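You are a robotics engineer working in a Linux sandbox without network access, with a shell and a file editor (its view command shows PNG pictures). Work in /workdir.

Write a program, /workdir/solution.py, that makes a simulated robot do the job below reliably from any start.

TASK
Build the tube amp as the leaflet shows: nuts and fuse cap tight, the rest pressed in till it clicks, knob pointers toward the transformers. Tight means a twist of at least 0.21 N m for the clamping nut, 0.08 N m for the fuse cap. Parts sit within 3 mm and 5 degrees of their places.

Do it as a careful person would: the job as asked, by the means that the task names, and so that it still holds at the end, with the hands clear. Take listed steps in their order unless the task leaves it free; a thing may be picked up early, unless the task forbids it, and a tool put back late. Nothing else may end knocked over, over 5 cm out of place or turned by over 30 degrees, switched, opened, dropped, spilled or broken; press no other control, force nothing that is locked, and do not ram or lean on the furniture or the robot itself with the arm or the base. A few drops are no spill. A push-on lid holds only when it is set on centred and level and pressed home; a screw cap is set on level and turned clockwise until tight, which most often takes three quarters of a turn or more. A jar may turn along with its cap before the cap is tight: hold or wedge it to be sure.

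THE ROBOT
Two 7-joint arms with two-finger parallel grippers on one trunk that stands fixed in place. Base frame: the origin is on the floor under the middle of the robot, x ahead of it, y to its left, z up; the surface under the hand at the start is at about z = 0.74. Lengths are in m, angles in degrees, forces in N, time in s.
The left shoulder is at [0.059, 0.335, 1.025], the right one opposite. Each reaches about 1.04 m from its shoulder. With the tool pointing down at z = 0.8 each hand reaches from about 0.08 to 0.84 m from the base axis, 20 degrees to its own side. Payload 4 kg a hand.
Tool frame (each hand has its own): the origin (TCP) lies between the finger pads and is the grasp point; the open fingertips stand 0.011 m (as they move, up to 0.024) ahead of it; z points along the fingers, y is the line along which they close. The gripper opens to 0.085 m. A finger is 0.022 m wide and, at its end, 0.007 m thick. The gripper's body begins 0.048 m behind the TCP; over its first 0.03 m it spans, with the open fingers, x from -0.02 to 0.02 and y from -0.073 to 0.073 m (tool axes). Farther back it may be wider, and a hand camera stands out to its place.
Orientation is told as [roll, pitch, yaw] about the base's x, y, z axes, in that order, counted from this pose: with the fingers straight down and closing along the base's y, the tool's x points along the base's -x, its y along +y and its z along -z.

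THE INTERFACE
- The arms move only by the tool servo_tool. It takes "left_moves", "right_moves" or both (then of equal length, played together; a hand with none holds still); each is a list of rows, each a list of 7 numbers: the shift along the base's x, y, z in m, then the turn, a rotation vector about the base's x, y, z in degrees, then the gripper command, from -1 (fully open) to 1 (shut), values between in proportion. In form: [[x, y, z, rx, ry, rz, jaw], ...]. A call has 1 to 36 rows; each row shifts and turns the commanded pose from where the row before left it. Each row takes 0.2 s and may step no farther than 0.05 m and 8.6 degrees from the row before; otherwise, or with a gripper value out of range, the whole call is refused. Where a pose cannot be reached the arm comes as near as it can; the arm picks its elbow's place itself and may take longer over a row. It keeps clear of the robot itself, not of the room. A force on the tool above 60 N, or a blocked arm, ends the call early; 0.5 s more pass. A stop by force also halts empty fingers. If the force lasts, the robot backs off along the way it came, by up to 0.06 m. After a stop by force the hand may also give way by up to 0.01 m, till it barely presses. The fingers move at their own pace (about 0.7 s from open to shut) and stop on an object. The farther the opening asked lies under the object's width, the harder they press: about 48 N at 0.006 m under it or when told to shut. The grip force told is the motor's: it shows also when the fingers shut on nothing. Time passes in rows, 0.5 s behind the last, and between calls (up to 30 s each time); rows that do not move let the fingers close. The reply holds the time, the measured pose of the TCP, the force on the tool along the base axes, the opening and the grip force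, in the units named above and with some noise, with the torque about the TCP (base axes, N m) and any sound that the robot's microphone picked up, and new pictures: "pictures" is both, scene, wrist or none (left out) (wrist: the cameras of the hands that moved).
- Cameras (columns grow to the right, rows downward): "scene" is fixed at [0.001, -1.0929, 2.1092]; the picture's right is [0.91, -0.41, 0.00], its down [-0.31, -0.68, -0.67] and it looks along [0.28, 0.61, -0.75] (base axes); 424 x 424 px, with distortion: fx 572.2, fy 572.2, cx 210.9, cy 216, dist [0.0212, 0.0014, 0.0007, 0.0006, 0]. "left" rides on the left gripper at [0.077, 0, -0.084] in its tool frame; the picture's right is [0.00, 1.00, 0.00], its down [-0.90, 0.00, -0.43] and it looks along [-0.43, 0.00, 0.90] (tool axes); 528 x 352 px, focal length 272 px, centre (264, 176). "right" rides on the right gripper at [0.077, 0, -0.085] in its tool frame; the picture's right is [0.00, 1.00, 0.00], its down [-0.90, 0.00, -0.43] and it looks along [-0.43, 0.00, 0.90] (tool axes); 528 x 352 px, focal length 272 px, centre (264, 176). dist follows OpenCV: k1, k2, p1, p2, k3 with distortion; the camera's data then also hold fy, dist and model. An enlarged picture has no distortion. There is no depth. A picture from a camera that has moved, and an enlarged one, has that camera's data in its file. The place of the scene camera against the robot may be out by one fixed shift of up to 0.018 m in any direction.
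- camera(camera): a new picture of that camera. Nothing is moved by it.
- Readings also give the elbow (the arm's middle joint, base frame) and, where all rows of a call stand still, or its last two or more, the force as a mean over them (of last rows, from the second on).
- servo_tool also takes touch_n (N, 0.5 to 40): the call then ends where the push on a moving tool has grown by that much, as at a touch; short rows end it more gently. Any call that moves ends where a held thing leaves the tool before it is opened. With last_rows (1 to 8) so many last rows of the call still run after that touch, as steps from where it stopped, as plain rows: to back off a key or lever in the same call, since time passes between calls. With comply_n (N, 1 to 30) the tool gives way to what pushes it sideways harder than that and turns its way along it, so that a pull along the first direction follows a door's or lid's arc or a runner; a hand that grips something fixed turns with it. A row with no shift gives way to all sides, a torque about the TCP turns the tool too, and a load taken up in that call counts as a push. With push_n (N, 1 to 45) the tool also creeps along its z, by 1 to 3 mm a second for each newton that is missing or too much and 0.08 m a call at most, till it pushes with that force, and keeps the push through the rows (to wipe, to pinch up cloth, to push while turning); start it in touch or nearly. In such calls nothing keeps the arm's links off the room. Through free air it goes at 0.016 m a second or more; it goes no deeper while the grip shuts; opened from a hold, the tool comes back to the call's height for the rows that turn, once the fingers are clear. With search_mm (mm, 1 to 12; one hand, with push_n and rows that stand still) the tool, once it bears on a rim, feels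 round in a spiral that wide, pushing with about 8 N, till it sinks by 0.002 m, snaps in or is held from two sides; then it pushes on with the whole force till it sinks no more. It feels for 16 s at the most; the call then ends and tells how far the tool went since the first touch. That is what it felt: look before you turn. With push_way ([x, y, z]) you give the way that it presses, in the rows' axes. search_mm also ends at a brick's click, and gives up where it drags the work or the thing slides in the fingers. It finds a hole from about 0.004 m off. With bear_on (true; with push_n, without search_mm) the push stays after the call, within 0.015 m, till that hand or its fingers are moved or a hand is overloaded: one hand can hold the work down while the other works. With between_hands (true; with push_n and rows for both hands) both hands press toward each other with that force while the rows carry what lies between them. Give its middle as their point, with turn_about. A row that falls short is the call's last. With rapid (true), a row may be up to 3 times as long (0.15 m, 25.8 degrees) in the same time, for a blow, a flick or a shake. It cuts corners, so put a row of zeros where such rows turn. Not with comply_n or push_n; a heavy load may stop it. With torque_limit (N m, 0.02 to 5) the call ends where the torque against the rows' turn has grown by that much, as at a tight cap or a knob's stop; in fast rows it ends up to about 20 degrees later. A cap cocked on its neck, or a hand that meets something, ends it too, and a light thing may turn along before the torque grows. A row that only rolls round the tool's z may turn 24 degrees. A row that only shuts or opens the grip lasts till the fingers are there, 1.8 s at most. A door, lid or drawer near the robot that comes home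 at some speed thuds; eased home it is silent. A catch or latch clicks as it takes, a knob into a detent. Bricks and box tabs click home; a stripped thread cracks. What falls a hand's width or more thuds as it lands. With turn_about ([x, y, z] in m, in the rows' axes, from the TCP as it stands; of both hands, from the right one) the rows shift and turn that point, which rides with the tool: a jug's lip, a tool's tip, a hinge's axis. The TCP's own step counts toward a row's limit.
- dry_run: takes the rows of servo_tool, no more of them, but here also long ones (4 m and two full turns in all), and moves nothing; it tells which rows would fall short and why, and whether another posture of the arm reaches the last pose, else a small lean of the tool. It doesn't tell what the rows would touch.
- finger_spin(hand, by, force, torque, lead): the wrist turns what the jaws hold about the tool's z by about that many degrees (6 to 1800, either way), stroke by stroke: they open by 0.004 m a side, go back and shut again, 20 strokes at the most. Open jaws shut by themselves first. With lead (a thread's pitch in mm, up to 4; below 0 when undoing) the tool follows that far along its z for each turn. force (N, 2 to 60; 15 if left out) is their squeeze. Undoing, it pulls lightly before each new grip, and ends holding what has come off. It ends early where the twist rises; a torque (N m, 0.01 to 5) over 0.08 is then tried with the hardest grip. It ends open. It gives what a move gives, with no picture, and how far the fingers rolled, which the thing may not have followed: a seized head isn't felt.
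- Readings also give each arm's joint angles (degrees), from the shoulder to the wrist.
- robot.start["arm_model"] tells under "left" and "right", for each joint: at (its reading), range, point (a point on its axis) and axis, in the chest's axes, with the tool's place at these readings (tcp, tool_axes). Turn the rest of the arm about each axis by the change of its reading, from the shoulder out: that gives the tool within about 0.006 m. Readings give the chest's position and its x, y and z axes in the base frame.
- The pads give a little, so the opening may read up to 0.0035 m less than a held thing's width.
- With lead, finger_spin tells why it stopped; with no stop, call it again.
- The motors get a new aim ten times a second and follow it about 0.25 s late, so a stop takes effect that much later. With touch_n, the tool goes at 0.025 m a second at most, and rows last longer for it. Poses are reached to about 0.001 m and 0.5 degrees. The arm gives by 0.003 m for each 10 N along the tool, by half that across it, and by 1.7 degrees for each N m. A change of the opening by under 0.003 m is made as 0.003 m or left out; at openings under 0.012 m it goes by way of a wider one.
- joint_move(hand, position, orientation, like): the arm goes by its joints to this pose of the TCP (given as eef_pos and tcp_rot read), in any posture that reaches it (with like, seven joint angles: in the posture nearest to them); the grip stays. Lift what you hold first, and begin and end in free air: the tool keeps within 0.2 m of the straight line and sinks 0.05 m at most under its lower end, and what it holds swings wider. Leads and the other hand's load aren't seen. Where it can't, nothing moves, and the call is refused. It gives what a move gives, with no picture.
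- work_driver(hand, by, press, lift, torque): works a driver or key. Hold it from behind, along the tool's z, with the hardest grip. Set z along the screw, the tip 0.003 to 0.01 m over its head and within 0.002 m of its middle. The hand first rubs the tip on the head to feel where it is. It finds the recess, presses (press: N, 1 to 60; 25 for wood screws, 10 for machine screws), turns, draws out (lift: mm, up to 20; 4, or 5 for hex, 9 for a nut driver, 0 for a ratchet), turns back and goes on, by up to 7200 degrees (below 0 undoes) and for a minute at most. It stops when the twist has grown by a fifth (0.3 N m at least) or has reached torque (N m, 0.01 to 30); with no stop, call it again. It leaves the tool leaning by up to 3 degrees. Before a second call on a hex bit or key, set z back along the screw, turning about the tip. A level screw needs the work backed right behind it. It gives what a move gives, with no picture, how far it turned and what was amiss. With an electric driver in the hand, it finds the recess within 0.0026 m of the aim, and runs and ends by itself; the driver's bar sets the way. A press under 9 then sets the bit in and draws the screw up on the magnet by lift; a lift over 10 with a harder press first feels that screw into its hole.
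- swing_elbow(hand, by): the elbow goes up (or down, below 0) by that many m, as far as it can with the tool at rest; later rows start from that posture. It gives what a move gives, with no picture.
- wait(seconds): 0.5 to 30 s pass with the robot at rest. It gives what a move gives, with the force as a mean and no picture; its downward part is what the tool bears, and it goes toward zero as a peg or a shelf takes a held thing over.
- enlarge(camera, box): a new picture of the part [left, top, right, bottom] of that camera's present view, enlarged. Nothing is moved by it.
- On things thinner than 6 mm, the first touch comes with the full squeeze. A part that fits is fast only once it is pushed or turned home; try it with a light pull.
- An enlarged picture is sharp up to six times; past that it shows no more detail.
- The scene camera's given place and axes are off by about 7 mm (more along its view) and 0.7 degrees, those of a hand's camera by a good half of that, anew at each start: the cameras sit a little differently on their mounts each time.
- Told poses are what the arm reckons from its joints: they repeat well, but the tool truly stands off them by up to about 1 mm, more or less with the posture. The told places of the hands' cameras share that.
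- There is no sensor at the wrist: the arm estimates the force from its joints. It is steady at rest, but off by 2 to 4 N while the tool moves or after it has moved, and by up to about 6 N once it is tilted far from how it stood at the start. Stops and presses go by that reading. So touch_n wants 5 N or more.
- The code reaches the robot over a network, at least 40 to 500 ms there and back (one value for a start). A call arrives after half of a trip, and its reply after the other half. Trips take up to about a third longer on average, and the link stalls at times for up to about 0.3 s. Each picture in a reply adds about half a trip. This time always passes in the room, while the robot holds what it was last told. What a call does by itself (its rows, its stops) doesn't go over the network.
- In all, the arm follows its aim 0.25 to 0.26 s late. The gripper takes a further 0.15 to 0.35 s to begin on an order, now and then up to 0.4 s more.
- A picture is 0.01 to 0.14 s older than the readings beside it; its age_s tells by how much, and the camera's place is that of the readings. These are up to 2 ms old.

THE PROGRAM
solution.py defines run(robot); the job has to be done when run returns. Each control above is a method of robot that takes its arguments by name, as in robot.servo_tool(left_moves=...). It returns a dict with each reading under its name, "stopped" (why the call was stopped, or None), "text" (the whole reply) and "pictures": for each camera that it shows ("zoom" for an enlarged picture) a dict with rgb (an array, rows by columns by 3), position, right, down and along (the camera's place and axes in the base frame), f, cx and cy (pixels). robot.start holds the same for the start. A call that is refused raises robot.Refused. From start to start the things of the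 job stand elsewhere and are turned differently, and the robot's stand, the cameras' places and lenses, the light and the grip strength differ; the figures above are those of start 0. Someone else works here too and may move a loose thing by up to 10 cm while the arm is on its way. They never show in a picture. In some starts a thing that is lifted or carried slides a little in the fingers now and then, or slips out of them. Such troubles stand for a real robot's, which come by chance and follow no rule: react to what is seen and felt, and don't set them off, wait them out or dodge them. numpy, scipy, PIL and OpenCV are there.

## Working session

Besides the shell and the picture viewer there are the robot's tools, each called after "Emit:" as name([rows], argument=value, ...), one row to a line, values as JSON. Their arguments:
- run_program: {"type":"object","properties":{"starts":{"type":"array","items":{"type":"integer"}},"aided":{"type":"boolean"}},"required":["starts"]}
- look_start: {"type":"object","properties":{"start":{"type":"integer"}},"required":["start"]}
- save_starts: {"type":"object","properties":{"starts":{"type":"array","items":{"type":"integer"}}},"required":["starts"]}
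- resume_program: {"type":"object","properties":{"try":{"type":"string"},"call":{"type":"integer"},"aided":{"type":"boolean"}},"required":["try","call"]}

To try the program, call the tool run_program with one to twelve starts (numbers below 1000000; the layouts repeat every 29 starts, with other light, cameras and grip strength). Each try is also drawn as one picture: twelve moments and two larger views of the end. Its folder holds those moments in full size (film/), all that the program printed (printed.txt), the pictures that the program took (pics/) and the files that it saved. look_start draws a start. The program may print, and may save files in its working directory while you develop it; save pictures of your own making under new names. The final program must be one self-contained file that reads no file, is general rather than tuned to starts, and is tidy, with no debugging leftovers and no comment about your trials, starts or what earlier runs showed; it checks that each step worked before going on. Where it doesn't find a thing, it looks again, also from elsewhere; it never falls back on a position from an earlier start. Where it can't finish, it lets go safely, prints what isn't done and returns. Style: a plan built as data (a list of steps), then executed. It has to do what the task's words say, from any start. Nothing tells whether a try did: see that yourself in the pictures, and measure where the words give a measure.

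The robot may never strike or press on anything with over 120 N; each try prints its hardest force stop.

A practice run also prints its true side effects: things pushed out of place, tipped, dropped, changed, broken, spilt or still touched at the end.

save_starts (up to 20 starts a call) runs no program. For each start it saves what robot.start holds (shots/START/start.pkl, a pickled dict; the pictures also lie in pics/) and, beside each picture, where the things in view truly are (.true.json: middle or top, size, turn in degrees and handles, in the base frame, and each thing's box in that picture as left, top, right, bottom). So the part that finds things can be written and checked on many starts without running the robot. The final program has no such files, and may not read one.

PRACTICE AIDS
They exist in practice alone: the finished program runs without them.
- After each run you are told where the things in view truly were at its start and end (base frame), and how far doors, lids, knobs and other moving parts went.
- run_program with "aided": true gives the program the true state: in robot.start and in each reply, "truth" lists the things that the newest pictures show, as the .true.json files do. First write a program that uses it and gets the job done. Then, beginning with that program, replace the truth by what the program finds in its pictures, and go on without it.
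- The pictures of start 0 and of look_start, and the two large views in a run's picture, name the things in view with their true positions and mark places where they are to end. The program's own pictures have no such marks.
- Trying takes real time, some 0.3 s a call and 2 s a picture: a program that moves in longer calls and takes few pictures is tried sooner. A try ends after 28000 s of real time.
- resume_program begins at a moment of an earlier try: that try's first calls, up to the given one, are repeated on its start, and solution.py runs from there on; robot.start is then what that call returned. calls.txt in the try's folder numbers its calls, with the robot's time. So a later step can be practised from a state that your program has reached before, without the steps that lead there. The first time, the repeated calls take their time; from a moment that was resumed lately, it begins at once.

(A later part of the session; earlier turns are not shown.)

View /tmp/sc0.png

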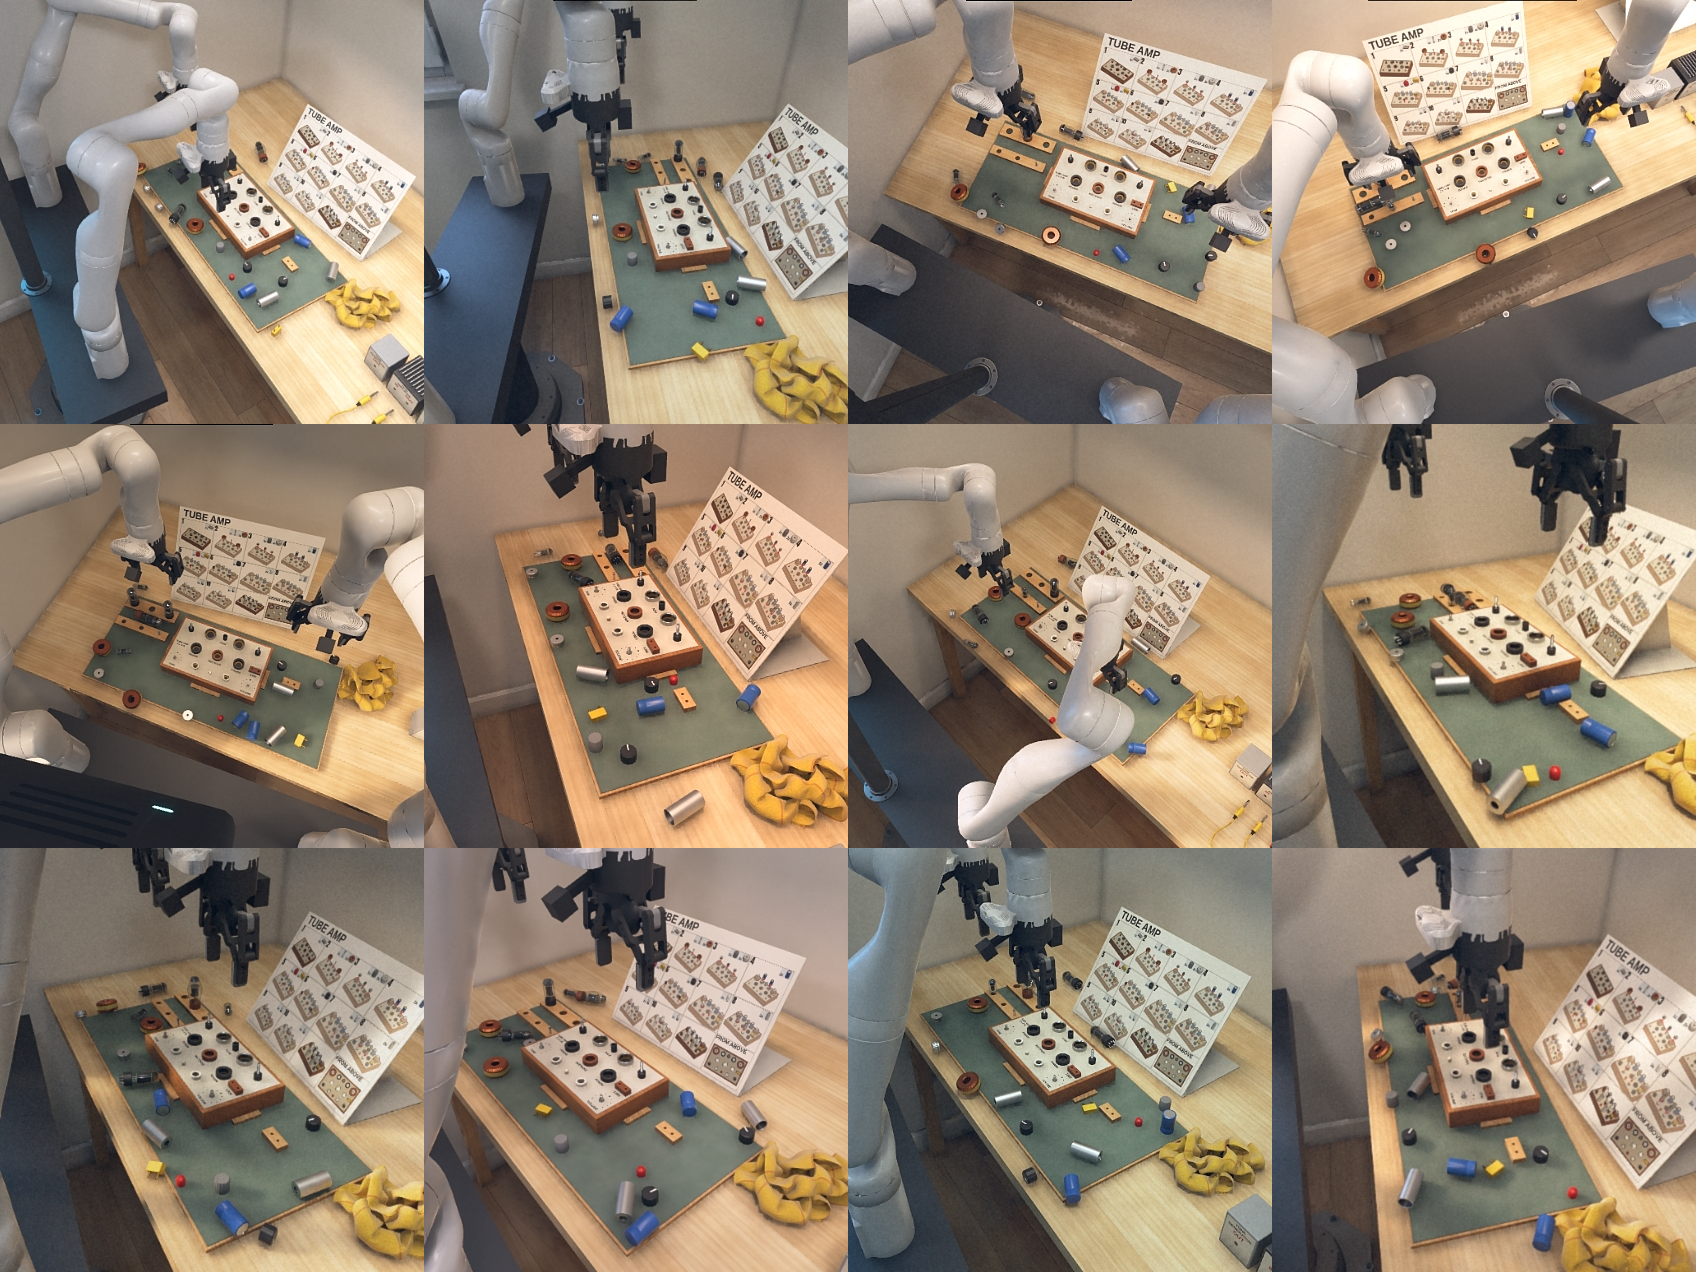

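View /tmp/sc12.png

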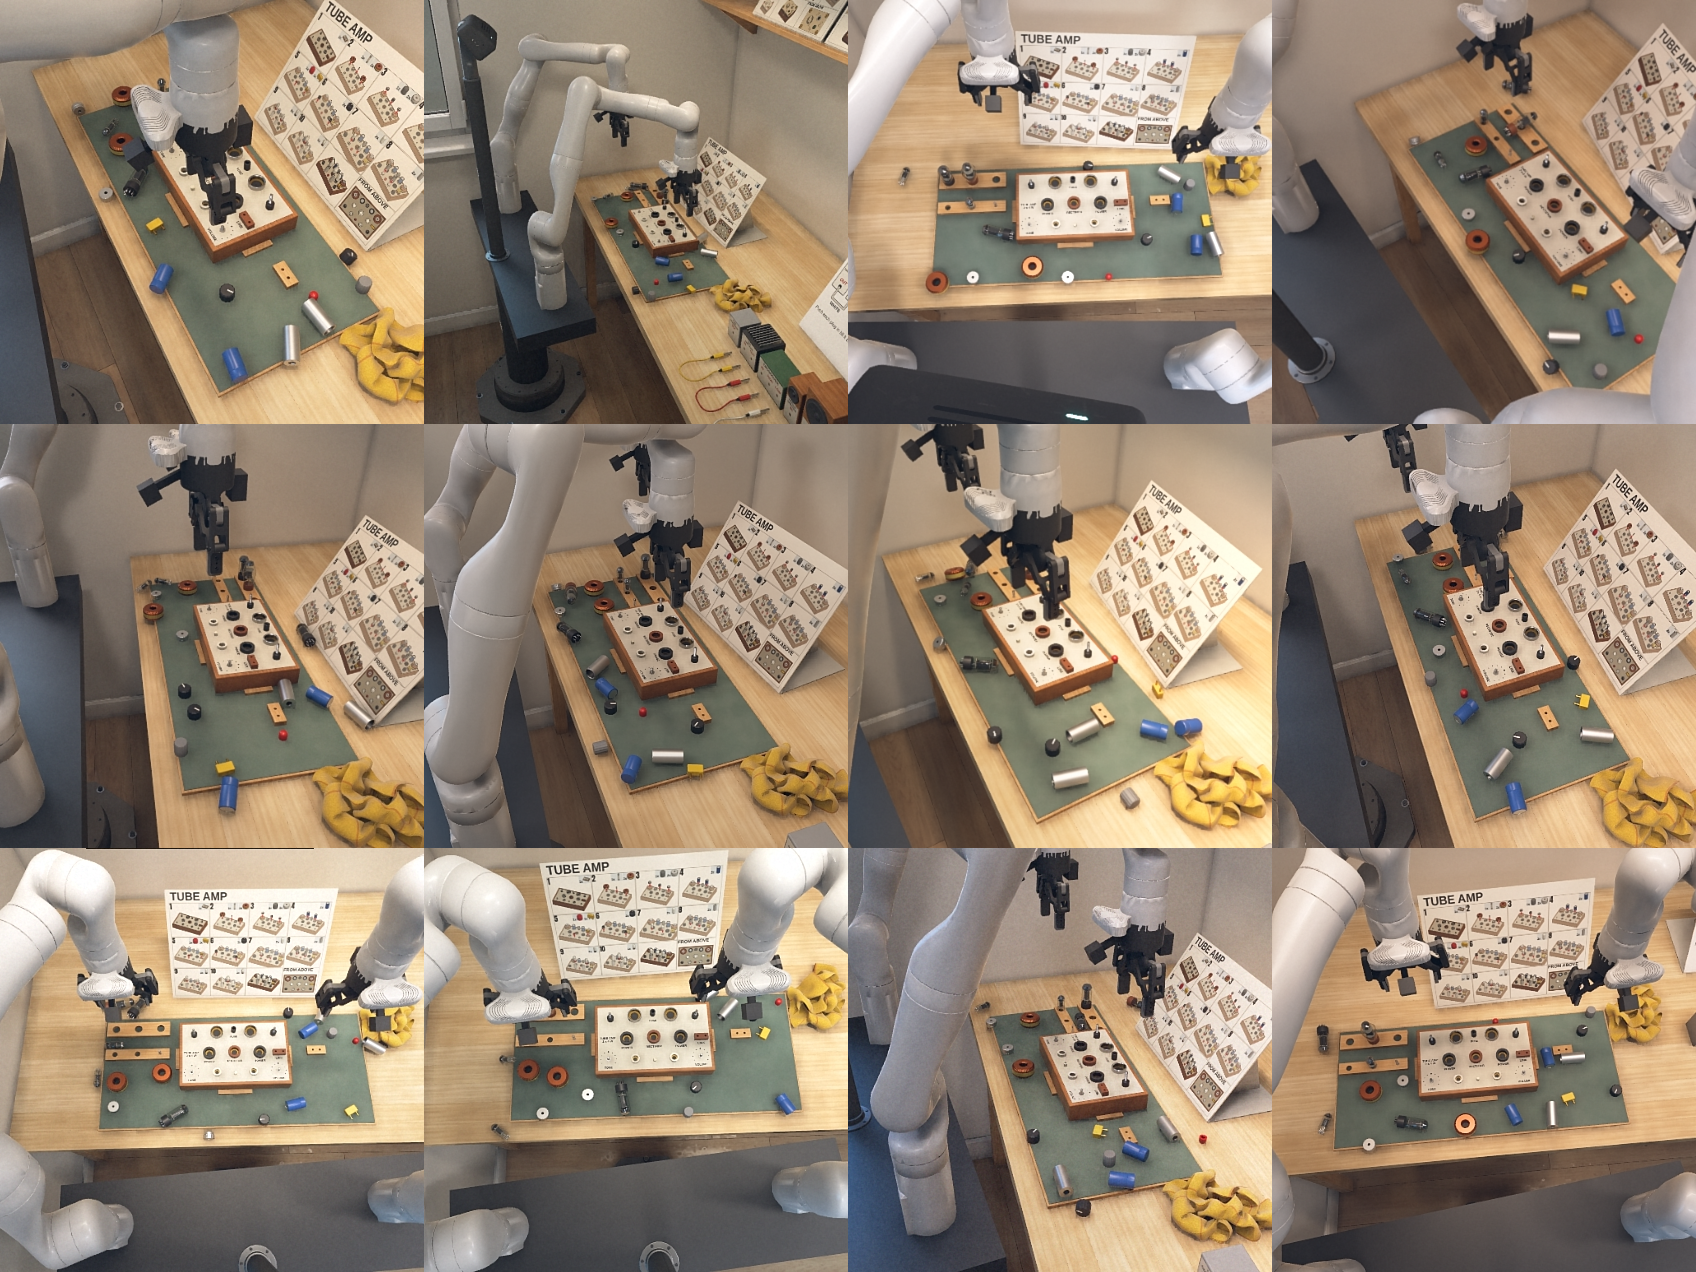

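```bash
cd /workdir; python3 -c "
import json
import collections
for i in range(29):
    T={}
    for c in ['scene','left','right']:
        d=json.load(open(f'shots/{i}/pics/000_{c}.true.json'))
        if len(d.keys())>2: print(d.keys())
        for x in d['things']:
            T[(x['name'],tuple(x['centre']))]=x
    print('---',i,len(T))
    print('; '.join(f\"{k[0].split()[-1] if 'tube' not in k[0] else k[0].replace(' tube','').replace('tube ','')} {k[1][0]:.2f},{k[1][1]:.2f},{k[1][2]:.3f} t{T[k]['tilt']}\" for k in sorted(T)))
"
```

```text
--- 0 16
capacitor 0.48,-0.30,0.766 t90; capacitor 0.71,-0.20,0.766 t90; fuse 0.59,0.16,0.768 t0; nut 0.36,0.21,0.754 t90; nut 0.37,0.12,0.754 t90; knob 0.52,-0.22,0.762 t0; knob 0.58,-0.31,0.762 t0; power 0.41,0.06,0.767 t90; power 0.62,0.29,0.767 t91; rectifier 0.80,0.21,0.757 t87; transformer 0.37,0.31,0.762 t20; transformer 0.44,-0.01,0.765 t0; small 0.48,0.24,0.762 t91; small 0.52,0.29,0.762 t91; shield 0.52,-0.34,0.766 t90; shield 0.73,-0.34,0.766 t90
--- 1 16
capacitor 0.39,-0.15,0.766 t89; capacitor 0.56,-0.14,0.766 t90; fuse 0.54,0.33,0.768 t0; nut 0.33,0.19,0.754 t90; nut 0.34,0.45,0.760 t0; knob 0.36,-0.10,0.754 t90; knob 0.63,-0.11,0.762 t0; power 0.60,0.47,0.795 t0; power 0.71,0.34,0.755 t91; rectifier 0.67,0.43,0.757 t87; transformer 0.40,0.12,0.765 t0; transformer 0.45,0.44,0.765 t0; small 0.40,0.51,0.750 t90; small 0.49,0.52,0.750 t90; shield 0.68,0.04,0.766 t90; shield 0.68,-0.08,0.766 t89
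--- 2 16
capacitor 0.39,-0.19,0.766 t90; capacitor 0.58,-0.31,0.766 t90; fuse 0.52,0.15,0.768 t0; nut 0.30,0.15,0.754 t33; nut 0.32,0.21,0.760 t0; knob 0.41,-0.31,0.762 t0; knob 0.50,-0.41,0.762 t0; power 0.68,0.11,0.755 t91; power 0.73,0.31,0.754 t92; rectifier 0.59,0.22,0.802 t0; transformer 0.34,0.30,0.762 t21; transformer 0.35,0.01,0.765 t0; small 0.38,0.20,0.762 t91; small 0.38,0.35,0.750 t91; shield 0.65,-0.10,0.765 t89; shield 0.67,-0.34,0.765 t91
--- 3 16
capacitor 0.56,-0.33,0.766 t90; capacitor 0.67,-0.31,0.776 t0; fuse 0.54,0.20,0.768 t0; nut 0.44,0.30,0.760 t0; nut 0.47,0.25,0.760 t0; knob 0.35,-0.07,0.755 t30; knob 0.41,-0.18,0.762 t0; power 0.57,0.32,0.767 t91; power 0.72,0.05,0.754 t92; rectifier 0.61,0.27,0.802 t0; transformer 0.33,0.07,0.761 t18; transformer 0.36,0.36,0.762 t22; small 0.49,0.34,0.762 t91; small 0.54,0.27,0.784 t0; shield 0.42,-0.30,0.766 t90; shield 0.68,-0.26,0.766 t90
--- 4 16
capacitor 0.29,-0.11,0.766 t90; capacitor 0.30,-0.06,0.766 t90; fuse 0.47,0.25,0.768 t0; nut 0.27,0.08,0.760 t0; nut 0.30,0.37,0.760 t0; knob 0.50,-0.13,0.762 t0; knob 0.57,-0.28,0.756 t37; power 0.55,0.25,0.795 t0; power 0.56,0.37,0.795 t0; rectifier 0.52,0.31,0.770 t85; transformer 0.26,0.24,0.762 t21; transformer 0.37,0.40,0.765 t0; small 0.39,0.33,0.762 t91; small 0.63,0.39,0.750 t90; shield 0.29,-0.17,0.766 t90; shield 0.43,-0.15,0.766 t90
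--- 5 16
capacitor 0.46,-0.20,0.766 t90; capacitor 0.64,-0.26,0.766 t90; fuse 0.57,0.22,0.768 t0; nut 0.37,0.05,0.760 t0; nut 0.39,0.33,0.760 t0; knob 0.39,-0.28,0.762 t0; knob 0.49,-0.15,0.762 t0; power 0.49,0.24,0.767 t91; power 0.61,0.33,0.767 t91; rectifier 0.72,0.27,0.757 t87; transformer 0.40,0.14,0.765 t0; transformer 0.50,0.34,0.765 t0; small 0.45,0.44,0.750 t90; small 0.65,0.48,0.750 t90; shield 0.40,-0.08,0.766 t90; shield 0.42,-0.40,0.754 t90
--- 6 16
capacitor 0.51,-0.39,0.766 t91; capacitor 0.67,-0.30,0.766 t90; fuse 0.65,0.17,0.768 t0; nut 0.43,0.34,0.755 t90; nut 0.46,0.09,0.760 t0; knob 0.48,-0.08,0.762 t0; knob 0.77,-0.31,0.762 t0; power 0.49,0.27,0.767 t91; power 0.72,0.17,0.795 t0; rectifier 0.86,0.25,0.757 t87; transformer 0.57,0.16,0.765 t0; transformer 0.58,0.31,0.765 t0; small 0.40,0.21,0.750 t91; small 0.64,0.23,0.784 t0; shield 0.47,-0.31,0.766 t91; shield 0.78,-0.16,0.754 t90
--- 7 16
capacitor 0.51,-0.32,0.766 t90; capacitor 0.52,-0.21,0.766 t90; fuse 0.57,0.17,0.768 t0; nut 0.36,0.26,0.754 t40; nut 0.36,0.08,0.760 t0; knob 0.32,-0.29,0.762 t0; knob 0.60,-0.23,0.762 t0; power 0.42,0.13,0.767 t91; power 0.62,0.34,0.764 t108; rectifier 0.60,0.22,0.770 t85; transformer 0.43,0.22,0.765 t0; transformer 0.50,0.31,0.765 t0; small 0.41,0.41,0.750 t91; small 0.57,0.23,0.784 t0; shield 0.32,-0.34,0.766 t91; shield 0.39,-0.08,0.766 t90
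--- 8 16
capacitor 0.36,-0.03,0.766 t90; capacitor 0.38,-0.32,0.766 t90; fuse 0.49,0.23,0.768 t0; nut 0.28,0.39,0.754 t37; nut 0.34,0.17,0.760 t0; knob 0.42,-0.35,0.754 t90; knob 0.60,-0.18,0.762 t0; power 0.34,0.06,0.767 t91; power 0.49,0.45,0.755 t91; rectifier 0.56,0.30,0.802 t0; transformer 0.35,0.40,0.761 t19; transformer 0.43,0.25,0.765 t0; small 0.42,0.32,0.762 t91; small 0.65,0.28,0.750 t90; shield 0.33,-0.10,0.766 t90; shield 0.52,-0.31,0.766 t90
--- 9 16
capacitor 0.33,-0.35,0.766 t90; capacitor 0.57,-0.19,0.766 t90; fuse 0.47,0.20,0.768 t0; nut 0.28,0.28,0.760 t0; nut 0.41,0.19,0.760 t0; cap 0.32,-0.13,0.765 t0; knob 0.38,-0.31,0.762 t0; knob 0.60,-0.31,0.762 t0; power 0.40,0.24,0.767 t91; power 0.54,0.33,0.795 t0; rectifier 0.65,0.31,0.757 t86; transformer 0.31,0.15,0.765 t0; transformer 0.36,0.31,0.765 t0; small 0.63,0.37,0.750 t91; shield 0.34,-0.30,0.766 t90; shield 0.66,-0.28,0.754 t90
--- 10 16
capacitor 0.39,-0.41,0.766 t89; capacitor 0.64,-0.35,0.776 t0; fuse 0.52,0.16,0.768 t0; nut 0.30,0.14,0.754 t90; nut 0.34,0.25,0.760 t0; knob 0.33,-0.33,0.754 t90; knob 0.38,-0.22,0.762 t0; power 0.69,-0.01,0.755 t91; power 0.75,0.26,0.754 t92; rectifier 0.59,0.23,0.802 t0; transformer 0.32,-0.03,0.761 t20; transformer 0.45,0.25,0.765 t0; small 0.51,0.29,0.784 t0; small 0.65,0.32,0.750 t90; shield 0.38,-0.13,0.766 t90; shield 0.46,-0.34,0.766 t90
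--- 11 16
capacitor 0.42,-0.31,0.766 t90; capacitor 0.51,-0.46,0.754 t90; fuse 0.57,0.12,0.768 t0; nut 0.36,0.14,0.754 t38; nut 0.55,0.30,0.753 t32; knob 0.36,-0.21,0.762 t0; knob 0.56,-0.33,0.762 t0; power 0.43,0.28,0.766 t90; power 0.46,0.14,0.767 t91; rectifier 0.63,0.32,0.758 t86; transformer 0.35,0.06,0.763 t25; transformer 0.51,0.24,0.765 t0; small 0.57,0.36,0.750 t91; small 0.58,0.18,0.784 t0; shield 0.33,-0.33,0.766 t90; shield 0.41,-0.09,0.766 t90
--- 12 16
capacitor 0.38,-0.04,0.766 t89; capacitor 0.45,-0.23,0.766 t90; fuse 0.55,0.32,0.768 t0; nut 0.33,0.47,0.754 t90; nut 0.34,0.20,0.748 t0; knob 0.48,-0.10,0.762 t0; knob 0.72,-0.10,0.756 t35; power 0.40,0.20,0.766 t92; power 0.69,0.46,0.755 t90; rectifier 0.61,0.39,0.802 t0; transformer 0.40,0.32,0.765 t0; transformer 0.44,0.47,0.765 t0; small 0.39,0.38,0.762 t91; small 0.53,0.44,0.784 t0; shield 0.55,-0.23,0.766 t91; shield 0.61,-0.20,0.766 t90
--- 13 16
capacitor 0.47,-0.40,0.766 t90; capacitor 0.47,-0.30,0.766 t90; fuse 0.58,0.08,0.768 t0; nut 0.40,0.23,0.760 t0; nut 0.41,-0.05,0.760 t0; knob 0.33,-0.40,0.754 t90; knob 0.43,-0.15,0.762 t0; power 0.63,0.28,0.755 t91; power 0.66,0.07,0.795 t0; rectifier 0.66,0.14,0.802 t0; transformer 0.40,0.02,0.765 t0; transformer 0.53,0.19,0.765 t0; small 0.46,0.24,0.762 t91; small 0.59,0.28,0.750 t90; shield 0.65,-0.32,0.766 t91; shield 0.67,-0.22,0.765 t89
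--- 14 16
capacitor 0.34,-0.39,0.766 t90; capacitor 0.46,-0.35,0.766 t90; fuse 0.45,0.12,0.768 t0; nut 0.26,-0.07,0.760 t0; nut 0.26,0.17,0.760 t0; knob 0.36,-0.26,0.762 t0; knob 0.56,-0.12,0.762 t0; power 0.38,0.11,0.767 t91; power 0.52,0.25,0.795 t0; rectifier 0.53,0.18,0.802 t0; transformer 0.25,0.25,0.765 t0; transformer 0.29,0.02,0.765 t0; small 0.45,0.18,0.784 t0; small 0.55,0.37,0.750 t90; shield 0.35,-0.43,0.766 t90; shield 0.54,-0.34,0.766 t90
--- 15 16
capacitor 0.47,-0.28,0.766 t90; capacitor 0.70,-0.42,0.754 t90; fuse 0.56,0.18,0.768 t0; nut 0.37,0.10,0.760 t0; nut 0.39,0.36,0.754 t39; knob 0.31,-0.28,0.756 t36; knob 0.40,-0.06,0.762 t0; power 0.45,0.18,0.767 t91; power 0.72,0.37,0.755 t91; rectifier 0.63,0.24,0.781 t83; transformer 0.35,0.02,0.765 t0; transformer 0.50,0.25,0.765 t0; small 0.41,0.27,0.762 t91; small 0.56,0.30,0.784 t0; shield 0.36,-0.25,0.766 t90; shield 0.38,-0.46,0.754 t90
--- 16 16
capacitor 0.39,-0.41,0.760 t106; capacitor 0.63,-0.25,0.766 t90; fuse 0.56,0.16,0.768 t0; nut 0.38,0.25,0.760 t0; nut 0.41,0.03,0.760 t0; knob 0.37,-0.16,0.762 t0; knob 0.38,-0.22,0.762 t0; power 0.64,0.28,0.795 t0; power 0.71,-0.02,0.754 t92; rectifier 0.64,0.22,0.802 t0; transformer 0.35,0.15,0.765 t0; transformer 0.47,0.26,0.765 t0; small 0.35,0.31,0.757 t65; small 0.41,0.32,0.762 t91; shield 0.57,-0.22,0.766 t90; shield 0.69,-0.30,0.753 t90
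--- 17 16
capacitor 0.34,-0.25,0.766 t90; capacitor 0.34,-0.02,0.766 t90; fuse 0.50,0.28,0.768 t0; nut 0.30,0.31,0.760 t0; nut 0.32,0.44,0.754 t37; knob 0.34,-0.07,0.762 t0; knob 0.50,-0.18,0.762 t0; power 0.31,0.21,0.766 t91; power 0.57,0.41,0.795 t0; rectifier 0.35,0.37,0.770 t86; transformer 0.41,0.39,0.765 t0; transformer 0.42,0.29,0.765 t0; small 0.49,0.40,0.784 t0; small 0.50,0.34,0.784 t0; shield 0.34,0.06,0.766 t90; shield 0.41,-0.24,0.766 t90
--- 18 16
capacitor 0.61,-0.27,0.766 t90; capacitor 0.68,-0.29,0.762 t112; fuse 0.60,0.24,0.768 t0; nut 0.38,0.19,0.754 t35; nut 0.44,0.33,0.760 t0; knob 0.36,-0.11,0.762 t0; knob 0.44,-0.20,0.762 t0; power 0.42,0.07,0.766 t92; power 0.57,0.43,0.761 t78; rectifier 0.68,0.30,0.802 t0; transformer 0.52,0.42,0.762 t21; transformer 0.52,0.27,0.765 t0; small 0.45,0.47,0.750 t91; small 0.52,0.34,0.762 t91; shield 0.43,-0.27,0.766 t90; shield 0.50,-0.20,0.766 t90
--- 19 16
capacitor 0.40,-0.15,0.766 t90; capacitor 0.42,-0.35,0.766 t91; fuse 0.56,0.20,0.768 t0; nut 0.40,0.35,0.760 t0; nut 0.40,0.01,0.760 t0; knob 0.48,-0.25,0.762 t0; knob 0.67,-0.12,0.762 t0; power 0.41,0.12,0.767 t91; power 0.68,0.35,0.766 t90; rectifier 0.64,0.26,0.802 t0; transformer 0.50,0.19,0.765 t0; transformer 0.51,0.29,0.765 t0; small 0.40,0.28,0.762 t91; small 0.48,0.38,0.750 t90; shield 0.42,-0.28,0.766 t90; shield 0.62,-0.30,0.766 t90
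--- 20 16
capacitor 0.31,-0.14,0.766 t90; capacitor 0.51,-0.21,0.766 t90; fuse 0.48,0.20,0.768 t0; nut 0.25,0.09,0.754 t90; nut 0.34,0.33,0.760 t0; knob 0.28,-0.06,0.762 t0; knob 0.57,-0.17,0.762 t0; power 0.31,0.17,0.767 t91; power 0.63,0.26,0.760 t101; rectifier 0.65,0.32,0.758 t85; transformer 0.41,0.32,0.765 t0; transformer 0.42,0.20,0.765 t0; small 0.43,0.37,0.750 t90; small 0.52,0.33,0.762 t91; shield 0.45,-0.38,0.760 t104; shield 0.56,-0.26,0.765 t89
--- 21 16
capacitor 0.26,-0.35,0.766 t90; capacitor 0.57,-0.35,0.761 t109; fuse 0.49,0.14,0.768 t0; nut 0.31,0.23,0.760 t0; nut 0.34,0.12,0.760 t0; knob 0.33,-0.15,0.762 t0; knob 0.49,-0.33,0.762 t0; power 0.32,0.03,0.767 t91; power 0.58,0.25,0.795 t0; rectifier 0.57,0.19,0.802 t0; transformer 0.40,0.19,0.765 t0; transformer 0.42,0.26,0.765 t0; small 0.28,0.34,0.750 t91; small 0.46,0.31,0.758 t120; shield 0.52,-0.27,0.766 t90; shield 0.56,-0.22,0.766 t91
--- 22 16
capacitor 0.41,-0.39,0.766 t90; capacitor 0.47,-0.33,0.766 t90; fuse 0.53,0.14,0.768 t0; nut 0.34,0.27,0.760 t0; nut 0.34,0.13,0.760 t0; knob 0.29,-0.21,0.762 t0; knob 0.32,-0.42,0.754 t90; power 0.56,0.18,0.767 t90; power 0.61,0.26,0.795 t0; rectifier 0.77,0.23,0.757 t87; transformer 0.35,0.02,0.765 t0; transformer 0.44,0.24,0.765 t0; small 0.34,0.39,0.750 t90; small 0.54,0.27,0.784 t0; shield 0.31,-0.35,0.766 t90; shield 0.57,-0.29,0.766 t90
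--- 23 16
capacitor 0.34,-0.10,0.766 t90; capacitor 0.47,-0.22,0.766 t90; fuse 0.53,0.16,0.768 t0; nut 0.34,0.25,0.760 t0; nut 0.48,0.15,0.760 t0; knob 0.35,-0.36,0.762 t0; knob 0.53,-0.33,0.762 t0; power 0.37,0.14,0.767 t91; power 0.65,0.34,0.755 t91; rectifier 0.61,0.21,0.802 t0; transformer 0.34,0.02,0.765 t0; transformer 0.47,0.23,0.765 t0; small 0.42,0.35,0.750 t90; small 0.54,0.22,0.784 t0; shield 0.32,-0.19,0.766 t90; shield 0.46,-0.28,0.766 t90
--- 24 16
capacitor 0.34,-0.18,0.766 t90; capacitor 0.60,-0.34,0.766 t90; fuse 0.53,0.17,0.768 t0; nut 0.32,-0.03,0.760 t0; nut 0.32,0.23,0.760 t0; knob 0.45,-0.41,0.754 t90; knob 0.51,-0.33,0.762 t0; power 0.60,0.17,0.795 t0; power 0.60,0.29,0.795 t0; rectifier 0.60,0.23,0.802 t0; transformer 0.33,0.10,0.765 t0; transformer 0.47,0.30,0.765 t0; small 0.41,0.24,0.762 t91; small 0.53,0.29,0.784 t0; shield 0.36,-0.29,0.766 t90; shield 0.38,-0.36,0.766 t90
--- 25 16
capacitor 0.53,-0.26,0.766 t90; capacitor 0.58,-0.28,0.766 t90; fuse 0.50,0.24,0.768 t0; nut 0.30,0.33,0.760 t0; nut 0.34,0.21,0.760 t0; knob 0.33,-0.27,0.762 t0; knob 0.35,0.03,0.762 t0; power 0.33,0.16,0.767 t91; power 0.51,0.44,0.755 t91; rectifier 0.57,0.30,0.802 t0; transformer 0.37,0.42,0.761 t19; transformer 0.44,0.28,0.765 t0; small 0.38,0.31,0.762 t91; small 0.59,0.44,0.750 t90; shield 0.38,-0.15,0.766 t90; shield 0.60,-0.01,0.766 t90
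--- 26 16
capacitor 0.33,-0.23,0.766 t90; capacitor 0.56,-0.10,0.766 t90; fuse 0.46,0.28,0.768 t0; nut 0.24,0.10,0.755 t67; nut 0.32,0.46,0.754 t36; knob 0.28,-0.25,0.762 t0; knob 0.33,-0.18,0.762 t0; power 0.50,0.42,0.767 t90; power 0.57,0.23,0.766 t90; rectifier 0.54,0.34,0.802 t0; transformer 0.27,0.28,0.765 t0; transformer 0.40,0.38,0.765 t0; small 0.32,0.40,0.762 t91; small 0.40,0.47,0.750 t90; shield 0.45,-0.23,0.766 t90; shield 0.49,-0.14,0.766 t90
--- 27 16
capacitor 0.61,-0.36,0.766 t90; capacitor 0.66,-0.31,0.766 t90; fuse 0.59,0.13,0.768 t0; nut 0.42,0.27,0.760 t0; nut 0.49,0.15,0.760 t0; knob 0.44,-0.07,0.762 t0; knob 0.45,-0.28,0.762 t0; power 0.67,0.13,0.795 t0; power 0.68,0.25,0.795 t0; rectifier 0.78,0.25,0.758 t86; transformer 0.42,0.03,0.765 t0; transformer 0.52,0.29,0.765 t0; small 0.53,0.19,0.762 t91; small 0.60,0.32,0.750 t90; shield 0.41,-0.16,0.766 t90; shield 0.52,-0.38,0.766 t90
--- 28 16
capacitor 0.38,-0.28,0.766 t90; capacitor 0.59,-0.24,0.766 t90; fuse 0.51,0.29,0.768 t0; nut 0.31,0.10,0.755 t40; nut 0.32,0.42,0.760 t0; knob 0.36,0.03,0.762 t0; knob 0.53,-0.29,0.754 t90; power 0.51,0.31,0.778 t92; power 0.58,0.42,0.795 t0; rectifier 0.68,0.35,0.757 t86; transformer 0.34,0.33,0.765 t0; transformer 0.43,0.30,0.765 t0; small 0.39,0.44,0.762 t91; small 0.41,0.38,0.762 t91; shield 0.39,-0.05,0.766 t90; shield 0.60,-0.14,0.766 t90
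```

```bash
cd /workdir; cat > solution.py <<'EOF'
import numpy as np, pickle
from scipy.spatial.transform import Rotation as Rot
def run(robot):
    s=robot.start
    print(s.get('truth'))
    r=robot.camera(camera='scene')
    # leaflet from the scene camera
    for box in ([170,30,300,100],[290,30,424,100],[170,80,300,150],[290,80,424,150]):
        robot.enlarge(camera='scene',box=box)
    print([m for m in dir(robot) if not m.startswith('_')])
    print(robot.joint_move(hand='left',position=[0.62,0.0,1.0],orientation=[0,-50,0])['text'])
    robot.camera(camera='left')
EOF
```

```text
(no output)
```

Emit:
run_program(starts=[14], aided=true)

```text
start 14: the program ran to its end; ended at 8 s after 7 calls; force stops 0; side effects: none; picture: runs/003_start14/film.png
truly, at the start (base frame, m): ring transformer middle [0.251, 0.25, 0.765], turned 14.0 degrees; ring transformer middle [0.288, 0.021, 0.765], turned 110.0 degrees; cartridge fuse middle [0.452, 0.119, 0.768], turned -88.0 degrees; clamping nut middle [0.264, 0.165, 0.76], turned -108.0 degrees; can capacitor middle [0.344, -0.385, 0.766], turned -97.0 degrees; power tube middle [0.522, 0.246, 0.795], turned -88.0 degrees; small tube middle [0.545, 0.372, 0.75], turned 76.0 degrees; tube shield middle [0.346, -0.431, 0.766], turned 104.0 degrees; pointer knob middle [0.36, -0.264, 0.762], turned -150.0 degrees; clamping nut middle [0.264, -0.065, 0.76], turned -92.0 degrees; can capacitor middle [0.456, -0.348, 0.766], turned 83.0 degrees; power tube middle [0.378, 0.109, 0.767], turned -11.0 degrees; small tube middle [0.45, 0.181, 0.784], turned -88.0 degrees; tube shield middle [0.538, -0.335, 0.766], turned -33.0 degrees; pointer knob middle [0.565, -0.122, 0.762], turned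 166.0 degrees; rectifier tube middle [0.525, 0.184, 0.802], turned -88.0 degrees
truly, at the end (base frame, m): ring transformer middle [0.251, 0.25, 0.765], turned 14.0 degrees; ring transformer middle [0.288, 0.021, 0.765], turned 110.0 degrees; clamping nut middle [0.264, 0.165, 0.76], turned -108.0 degrees; can capacitor middle [0.344, -0.385, 0.766], turned -97.0 degrees; small tube middle [0.545, 0.372, 0.75], turned 76.0 degrees; tube shield middle [0.346, -0.431, 0.766], turned 104.0 degrees; pointer knob middle [0.36, -0.264, 0.762], turned -150.0 degrees; clamping nut middle [0.264, -0.065, 0.76], turned -92.0 degrees; can capacitor middle [0.456, -0.348, 0.766], turned 83.0 degrees; power tube middle [0.378, 0.109, 0.767], turned -11.0 degrees; small tube middle [0.45, 0.181, 0.784], turned -88.0 degrees; tube shield middle [0.538, -0.335, 0.766], turned -33.0 degrees; pointer knob middle [0.565, -0.122, 0.762], turned 166.0 degrees; fuse cap middle [0.509, -0.385, 0.765], turned -131.0 degrees; lamp jewel middle [0.266, -0.165, 0.76], turned 75.0 degrees; bridging link middle [0.411, -0.423, 0.758], turned -176.0 degrees
.03, 0.03, 0.016], 'yaw': -108.0, 'tilt': 0, 'foot_top_z': [0.752, 0.768]}, {'name': 'can capacitor', 'centre': [0.344, -0.385, 0.766], 'size': [0.028, 0.028, 0.048], 'yaw': -97.0, 'tilt': 90, 'foot_top_z': [0.749, 0.782]}, {'name': 'power tube', 'centre': [0.522, 0.246, 0.795], 'size': [0.03, 0.03, 0.083], 'yaw': -88.0, 'tilt': 0, 'foot_top_z': [0.754, 0.837]}, {'name': 'small tube', 'centre': [0.545, 0.372, 0.75], 'size': [0.021, 0.021, 0.054], 'yaw': 76.0, 'tilt': 90, 'foot_top_z': [0.736, 0.764]}, {'name': 'tube shield', 'centre': [0.346, -0.431, 0.766], 'size': [0.028, 0.028, 0.059], 'yaw': 104.0, 'tilt': 90, 'foot_top_z': [0.748, 0.783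]}, {'name': 'pointer knob', 'centre': [0.36, -0.264, 0.762], 'size': [0.028, 0.028, 0.02], 'yaw': -150.0, 'tilt': 0, 'foot_top_z': [0.752, 0.772]}, {'name': 'clamping nut', 'centre': [0.264, -0.065, 0.76], 'size': [0.03, 0.03, 0.016], 'yaw': -92.0, 'tilt': 0, 'foot_top_z': [0.752, 0.768]}, {'name': 'can capacitor', 'centre': [0.456, -0.348, 0.766], 'size': [0.028, 0.028, 0.048], 'yaw': 83.0, 'tilt': 90, 'foot_top_z': [0.747, 0.785]}, {'name': 'power tube', 'centre': [0.378, 0.109, 0.767], 'size': [0.03, 0.03, 0.083], 'yaw': -11.0, 'tilt': 91, 'foot_top_z': [0.748, 0.785]}, {'name': 'small tube', 'centre': [0.45, 0.181, 0.784], 'size': [0.021, 0.021, 0.054], 'yaw': -88.0, 'tilt': 0, 'foot_top_z': [0.757, 0.811]}, {'name': 'tube shield', 'centre': [0.538, -0.335, 0.766], 'size': [0.028, 0.028, 0.059], 'yaw': -33.0, 'tilt': 90, 'foot_top_z': [0.747, 0.785]}, {'name': 'pointer knob', 'centre': [0.565, -0.122, 0.762], 'size': [0.028, 0.028, 0.02], 'yaw': 166.0, 'tilt': 0, 'foot_top_z': [0.752, 0.772]}, {'name': 'rectifier tube', 'centre': [0.525, 0.184, 0.802], 'size': [0.038, 0.038, 0.096], 'yaw': -88.0, 'tilt': 0, 'foot_top_z': [0.754, 0.85]}]
['Refused', 'start']
t: 7.2
left_eef_pos: [0.6199, -0.0001, 1.0001]
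left_tcp_rot: [0.5, -49.9, -0.2]
left_force: [0.0, 0.6, 0.4]
left_torque: [0.17, -0.01, -0.08]
left_width: 0.0852
left_gripper_force: 0.0
left_joint angles: [49.0, 30.2, 5.0, 96.8, 67.9, 33.6, 81.7]
left_elbow: [0.2028, 0.174, 1.3881]
right_eef_pos: [0.4337, -0.3283, 1.0573]
right_tcp_rot: [-0.1, 0.0, 0.2]
right_force: [-0.4, 0.0, 0.1]
right_torque: [0.07, -0.02, -0.09]
right_width: 0.0852
right_gripper_force: 0.1
right_joint angles: [-53.6, 35.1, -90.7, 92.6, 35.2, 88.3, 141.7]
right_elbow: [0.191, -0.527, 1.373]
chest position: [-0.0001, 0.0, 1.0248]
chest axes: [[1.0, 0.0, 0.0], [0.0, 1.0, 0.0], [0.0, 0.0, 1.0]]
```

```bash
cd /workdir; ls -R runs/003_start14; cat runs/003_start14/calls.txt
```

```text
runs/003_start14:
calls.txt
film
film.png
pics
printed.txt
solution.py

runs/003_start14/film:
00_0s.png
01_0s.png
02_0s.png
03_0s.png
04_0s.png
05_0s.png
06_7s.png
07_7s.png
08_7s.png
09_7s.png
10_8s.png
11_8s.png

runs/003_start14/pics:
000_left.json
000_left.png
000_right.json
000_right.png
000_scene.json
000_scene.png
001_scene.json
001_scene.png
002_zoom.json
002_zoom.png
003_zoom.json
003_zoom.png
004_zoom.json
004_zoom.png
005_zoom.json
005_zoom.png
008_left.json
008_left.png
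1 0.2 s camera
2 0.9 s enlarge
3 1.5 s enlarge
4 2.1 s enlarge
5 2.7 s enlarge
6 7.2 s joint_move
7 7.7 s camera
```

View /workdir/runs/003_start14/film.png

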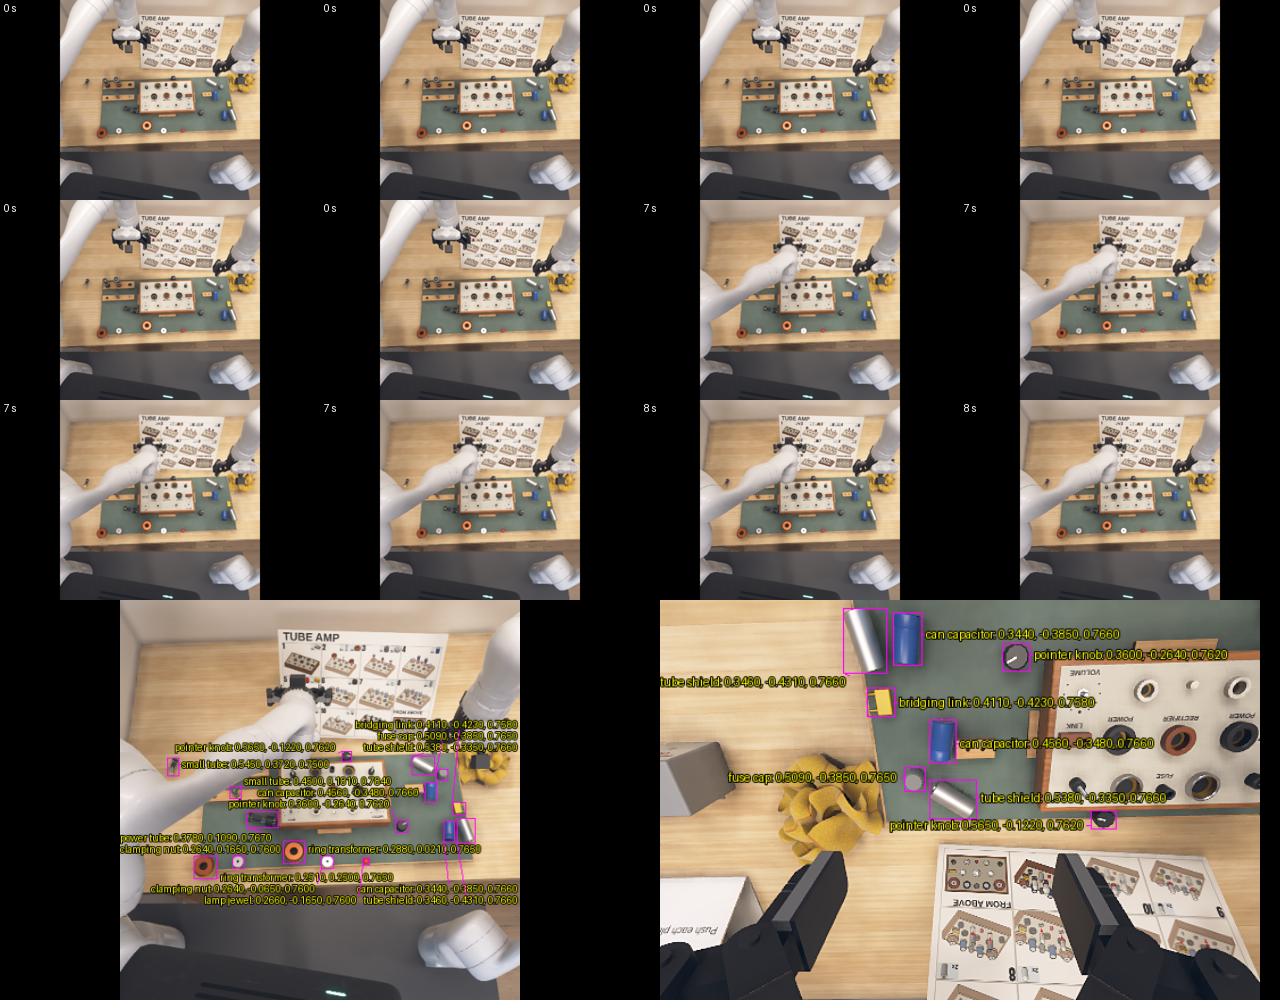

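View /workdir/runs/003_start14/pics/008_left.png

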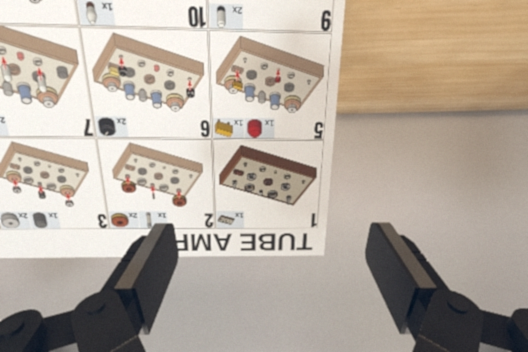

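View /workdir/runs/003_start14/pics/002_zoom.png

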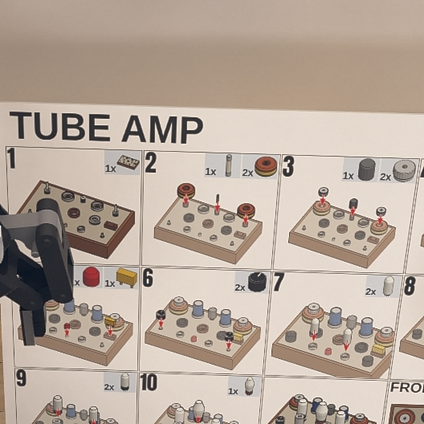

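```bash
cd /workdir; cat > solution.py <<'EOF'
import numpy as np, pickle
def run(robot):
    out=[]
    robot.joint_move(hand='right',position=[0.40,-0.40,1.1],orientation=[0,0,0])
    r=robot.joint_move(hand='left',position=[0.56,-0.13,0.96],orientation=[0,-30,0])
    r=robot.camera(camera='left')
    for y in (20,110,200):
        for x in (100,210,320):
            robot.enlarge(camera='left',box=[x,y,x+135,y+90])
    r=robot.joint_move(hand='left',position=[0.53,-0.06,0.92],orientation=[0,10,0])
    r=robot.camera(camera='left')
    for y in (20,130):
        for x in (60,190,320):
            robot.enlarge(camera='left',box=[x,y,x+165,y+110])
EOF
```

```text
(no output)
```

Emit:
run_program(starts=[14])

```text
start 14: the program ran to its end; ended at 18 s after 20 calls; force stops 0; side effects: none; picture: runs/004_start14/film.png
truly, at the start (base frame, m): ring transformer middle [0.251, 0.25, 0.765], turned 14.0 degrees; ring transformer middle [0.288, 0.021, 0.765], turned 110.0 degrees; cartridge fuse middle [0.452, 0.119, 0.768], turned -88.0 degrees; clamping nut middle [0.264, 0.165, 0.76], turned -108.0 degrees; can capacitor middle [0.344, -0.385, 0.766], turned -97.0 degrees; power tube middle [0.522, 0.246, 0.795], turned -88.0 degrees; small tube middle [0.545, 0.372, 0.75], turned 76.0 degrees; tube shield middle [0.346, -0.431, 0.766], turned 104.0 degrees; pointer knob middle [0.36, -0.264, 0.762], turned -150.0 degrees; clamping nut middle [0.264, -0.065, 0.76], turned -92.0 degrees; can capacitor middle [0.456, -0.348, 0.766], turned 83.0 degrees; power tube middle [0.378, 0.109, 0.767], turned -11.0 degrees; small tube middle [0.45, 0.181, 0.784], turned -88.0 degrees; tube shield middle [0.538, -0.335, 0.766], turned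 -33.0 degrees; pointer knob middle [0.565, -0.122, 0.762], turned 166.0 degrees; rectifier tube middle [0.525, 0.184, 0.802], turned -88.0 degrees
truly, at the end (base frame, m): ring transformer middle [0.251, 0.25, 0.765], turned 14.0 degrees; ring transformer middle [0.288, 0.021, 0.765], turned 110.0 degrees; cartridge fuse middle [0.452, 0.119, 0.768], turned -88.0 degrees; clamping nut middle [0.264, 0.165, 0.76], turned -108.0 degrees; can capacitor middle [0.344, -0.385, 0.766], turned -97.0 degrees; power tube middle [0.522, 0.246, 0.795], turned -88.0 degrees; tube shield middle [0.346, -0.431, 0.766], turned 104.0 degrees; pointer knob middle [0.36, -0.264, 0.762], turned -150.0 degrees; clamping nut middle [0.264, -0.065, 0.76], turned -92.0 degrees; can capacitor middle [0.456, -0.348, 0.766], turned 83.0 degrees; power tube middle [0.378, 0.109, 0.767], turned -11.0 degrees; small tube middle [0.45, 0.181, 0.784], turned -88.0 degrees; tube shield middle [0.538, -0.335, 0.766], turned -33.0 degrees; pointer knob middle [0.565, -0.122, 0.762], turned 166.0 degrees; rectifier tube middle [0.525, 0.184, 0.802], turned -88.0 degrees; fuse cap middle [0.509, -0.385, 0.765], turned -131.0 degrees
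```

```bash
cd /workdir; ls runs/004_start14/pics | grep png; mkdir -p tools; cat > tools/mont.py <<'EOF'
import sys,cv2,numpy as np
def mont(files,out,cols=3,rot=False,scale=1.0,label=True):
    ims=[]
    for f in files:
        im=cv2.imread(f) if isinstance(f,str) else f
        if rot: im=im[::-1,::-1].copy()
        if scale!=1: im=cv2.resize(im,None,fx=scale,fy=scale,interpolation=cv2.INTER_AREA if scale<1 else cv2.INTER_CUBIC)
        if label and isinstance(f,str): cv2.putText(im,f.split('/')[-1][:-4],(3,14),0,0.5,(0,255,255),1)
        ims.append(im)
    h=max(i.shape[0] for i in ims);w=max(i.shape[1] for i in ims)
    rows=(len(ims)+cols-1)//cols
    M=np.zeros((rows*h,cols*w,3),np.uint8)
    for k,i in enumerate(ims):
        M[k//cols*h:k//cols*h+i.shape[0],k%cols*w:k%cols*w+i.shape[1]]=i
    cv2.imwrite(out,M)
if __name__=='__main__':
    import argparse
    a=argparse.ArgumentParser();a.add_argument('f',nargs='+');a.add_argument('-o',default='/tmp/m.png');a.add_argument('-c',type=int,default=3);a.add_argument('-r',action='store_true');a.add_argument('-s',type=float,default=1)
    a=a.parse_args();mont(a.f,a.o,a.c,a.r,a.s)
EOF
python3 tools/mont.py -r $(ls runs/004_start14/pics/*zoom.png | head -9 | tac) -o /tmp/m.png;  python3 tools/mont.py -r $(ls runs/004_start14/pics/*zoom.png | tail -6 | tac) -o /tmp/m2.png
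```

```text
000_left.png
000_right.png
000_scene.png
003_left.png
005_zoom.png
006_zoom.png
007_zoom.png
008_zoom.png
009_zoom.png
010_zoom.png
011_zoom.png
012_zoom.png
013_zoom.png
016_left.png
017_zoom.png
018_zoom.png
019_zoom.png
021_zoom.png
022_zoom.png
023_zoom.png
```

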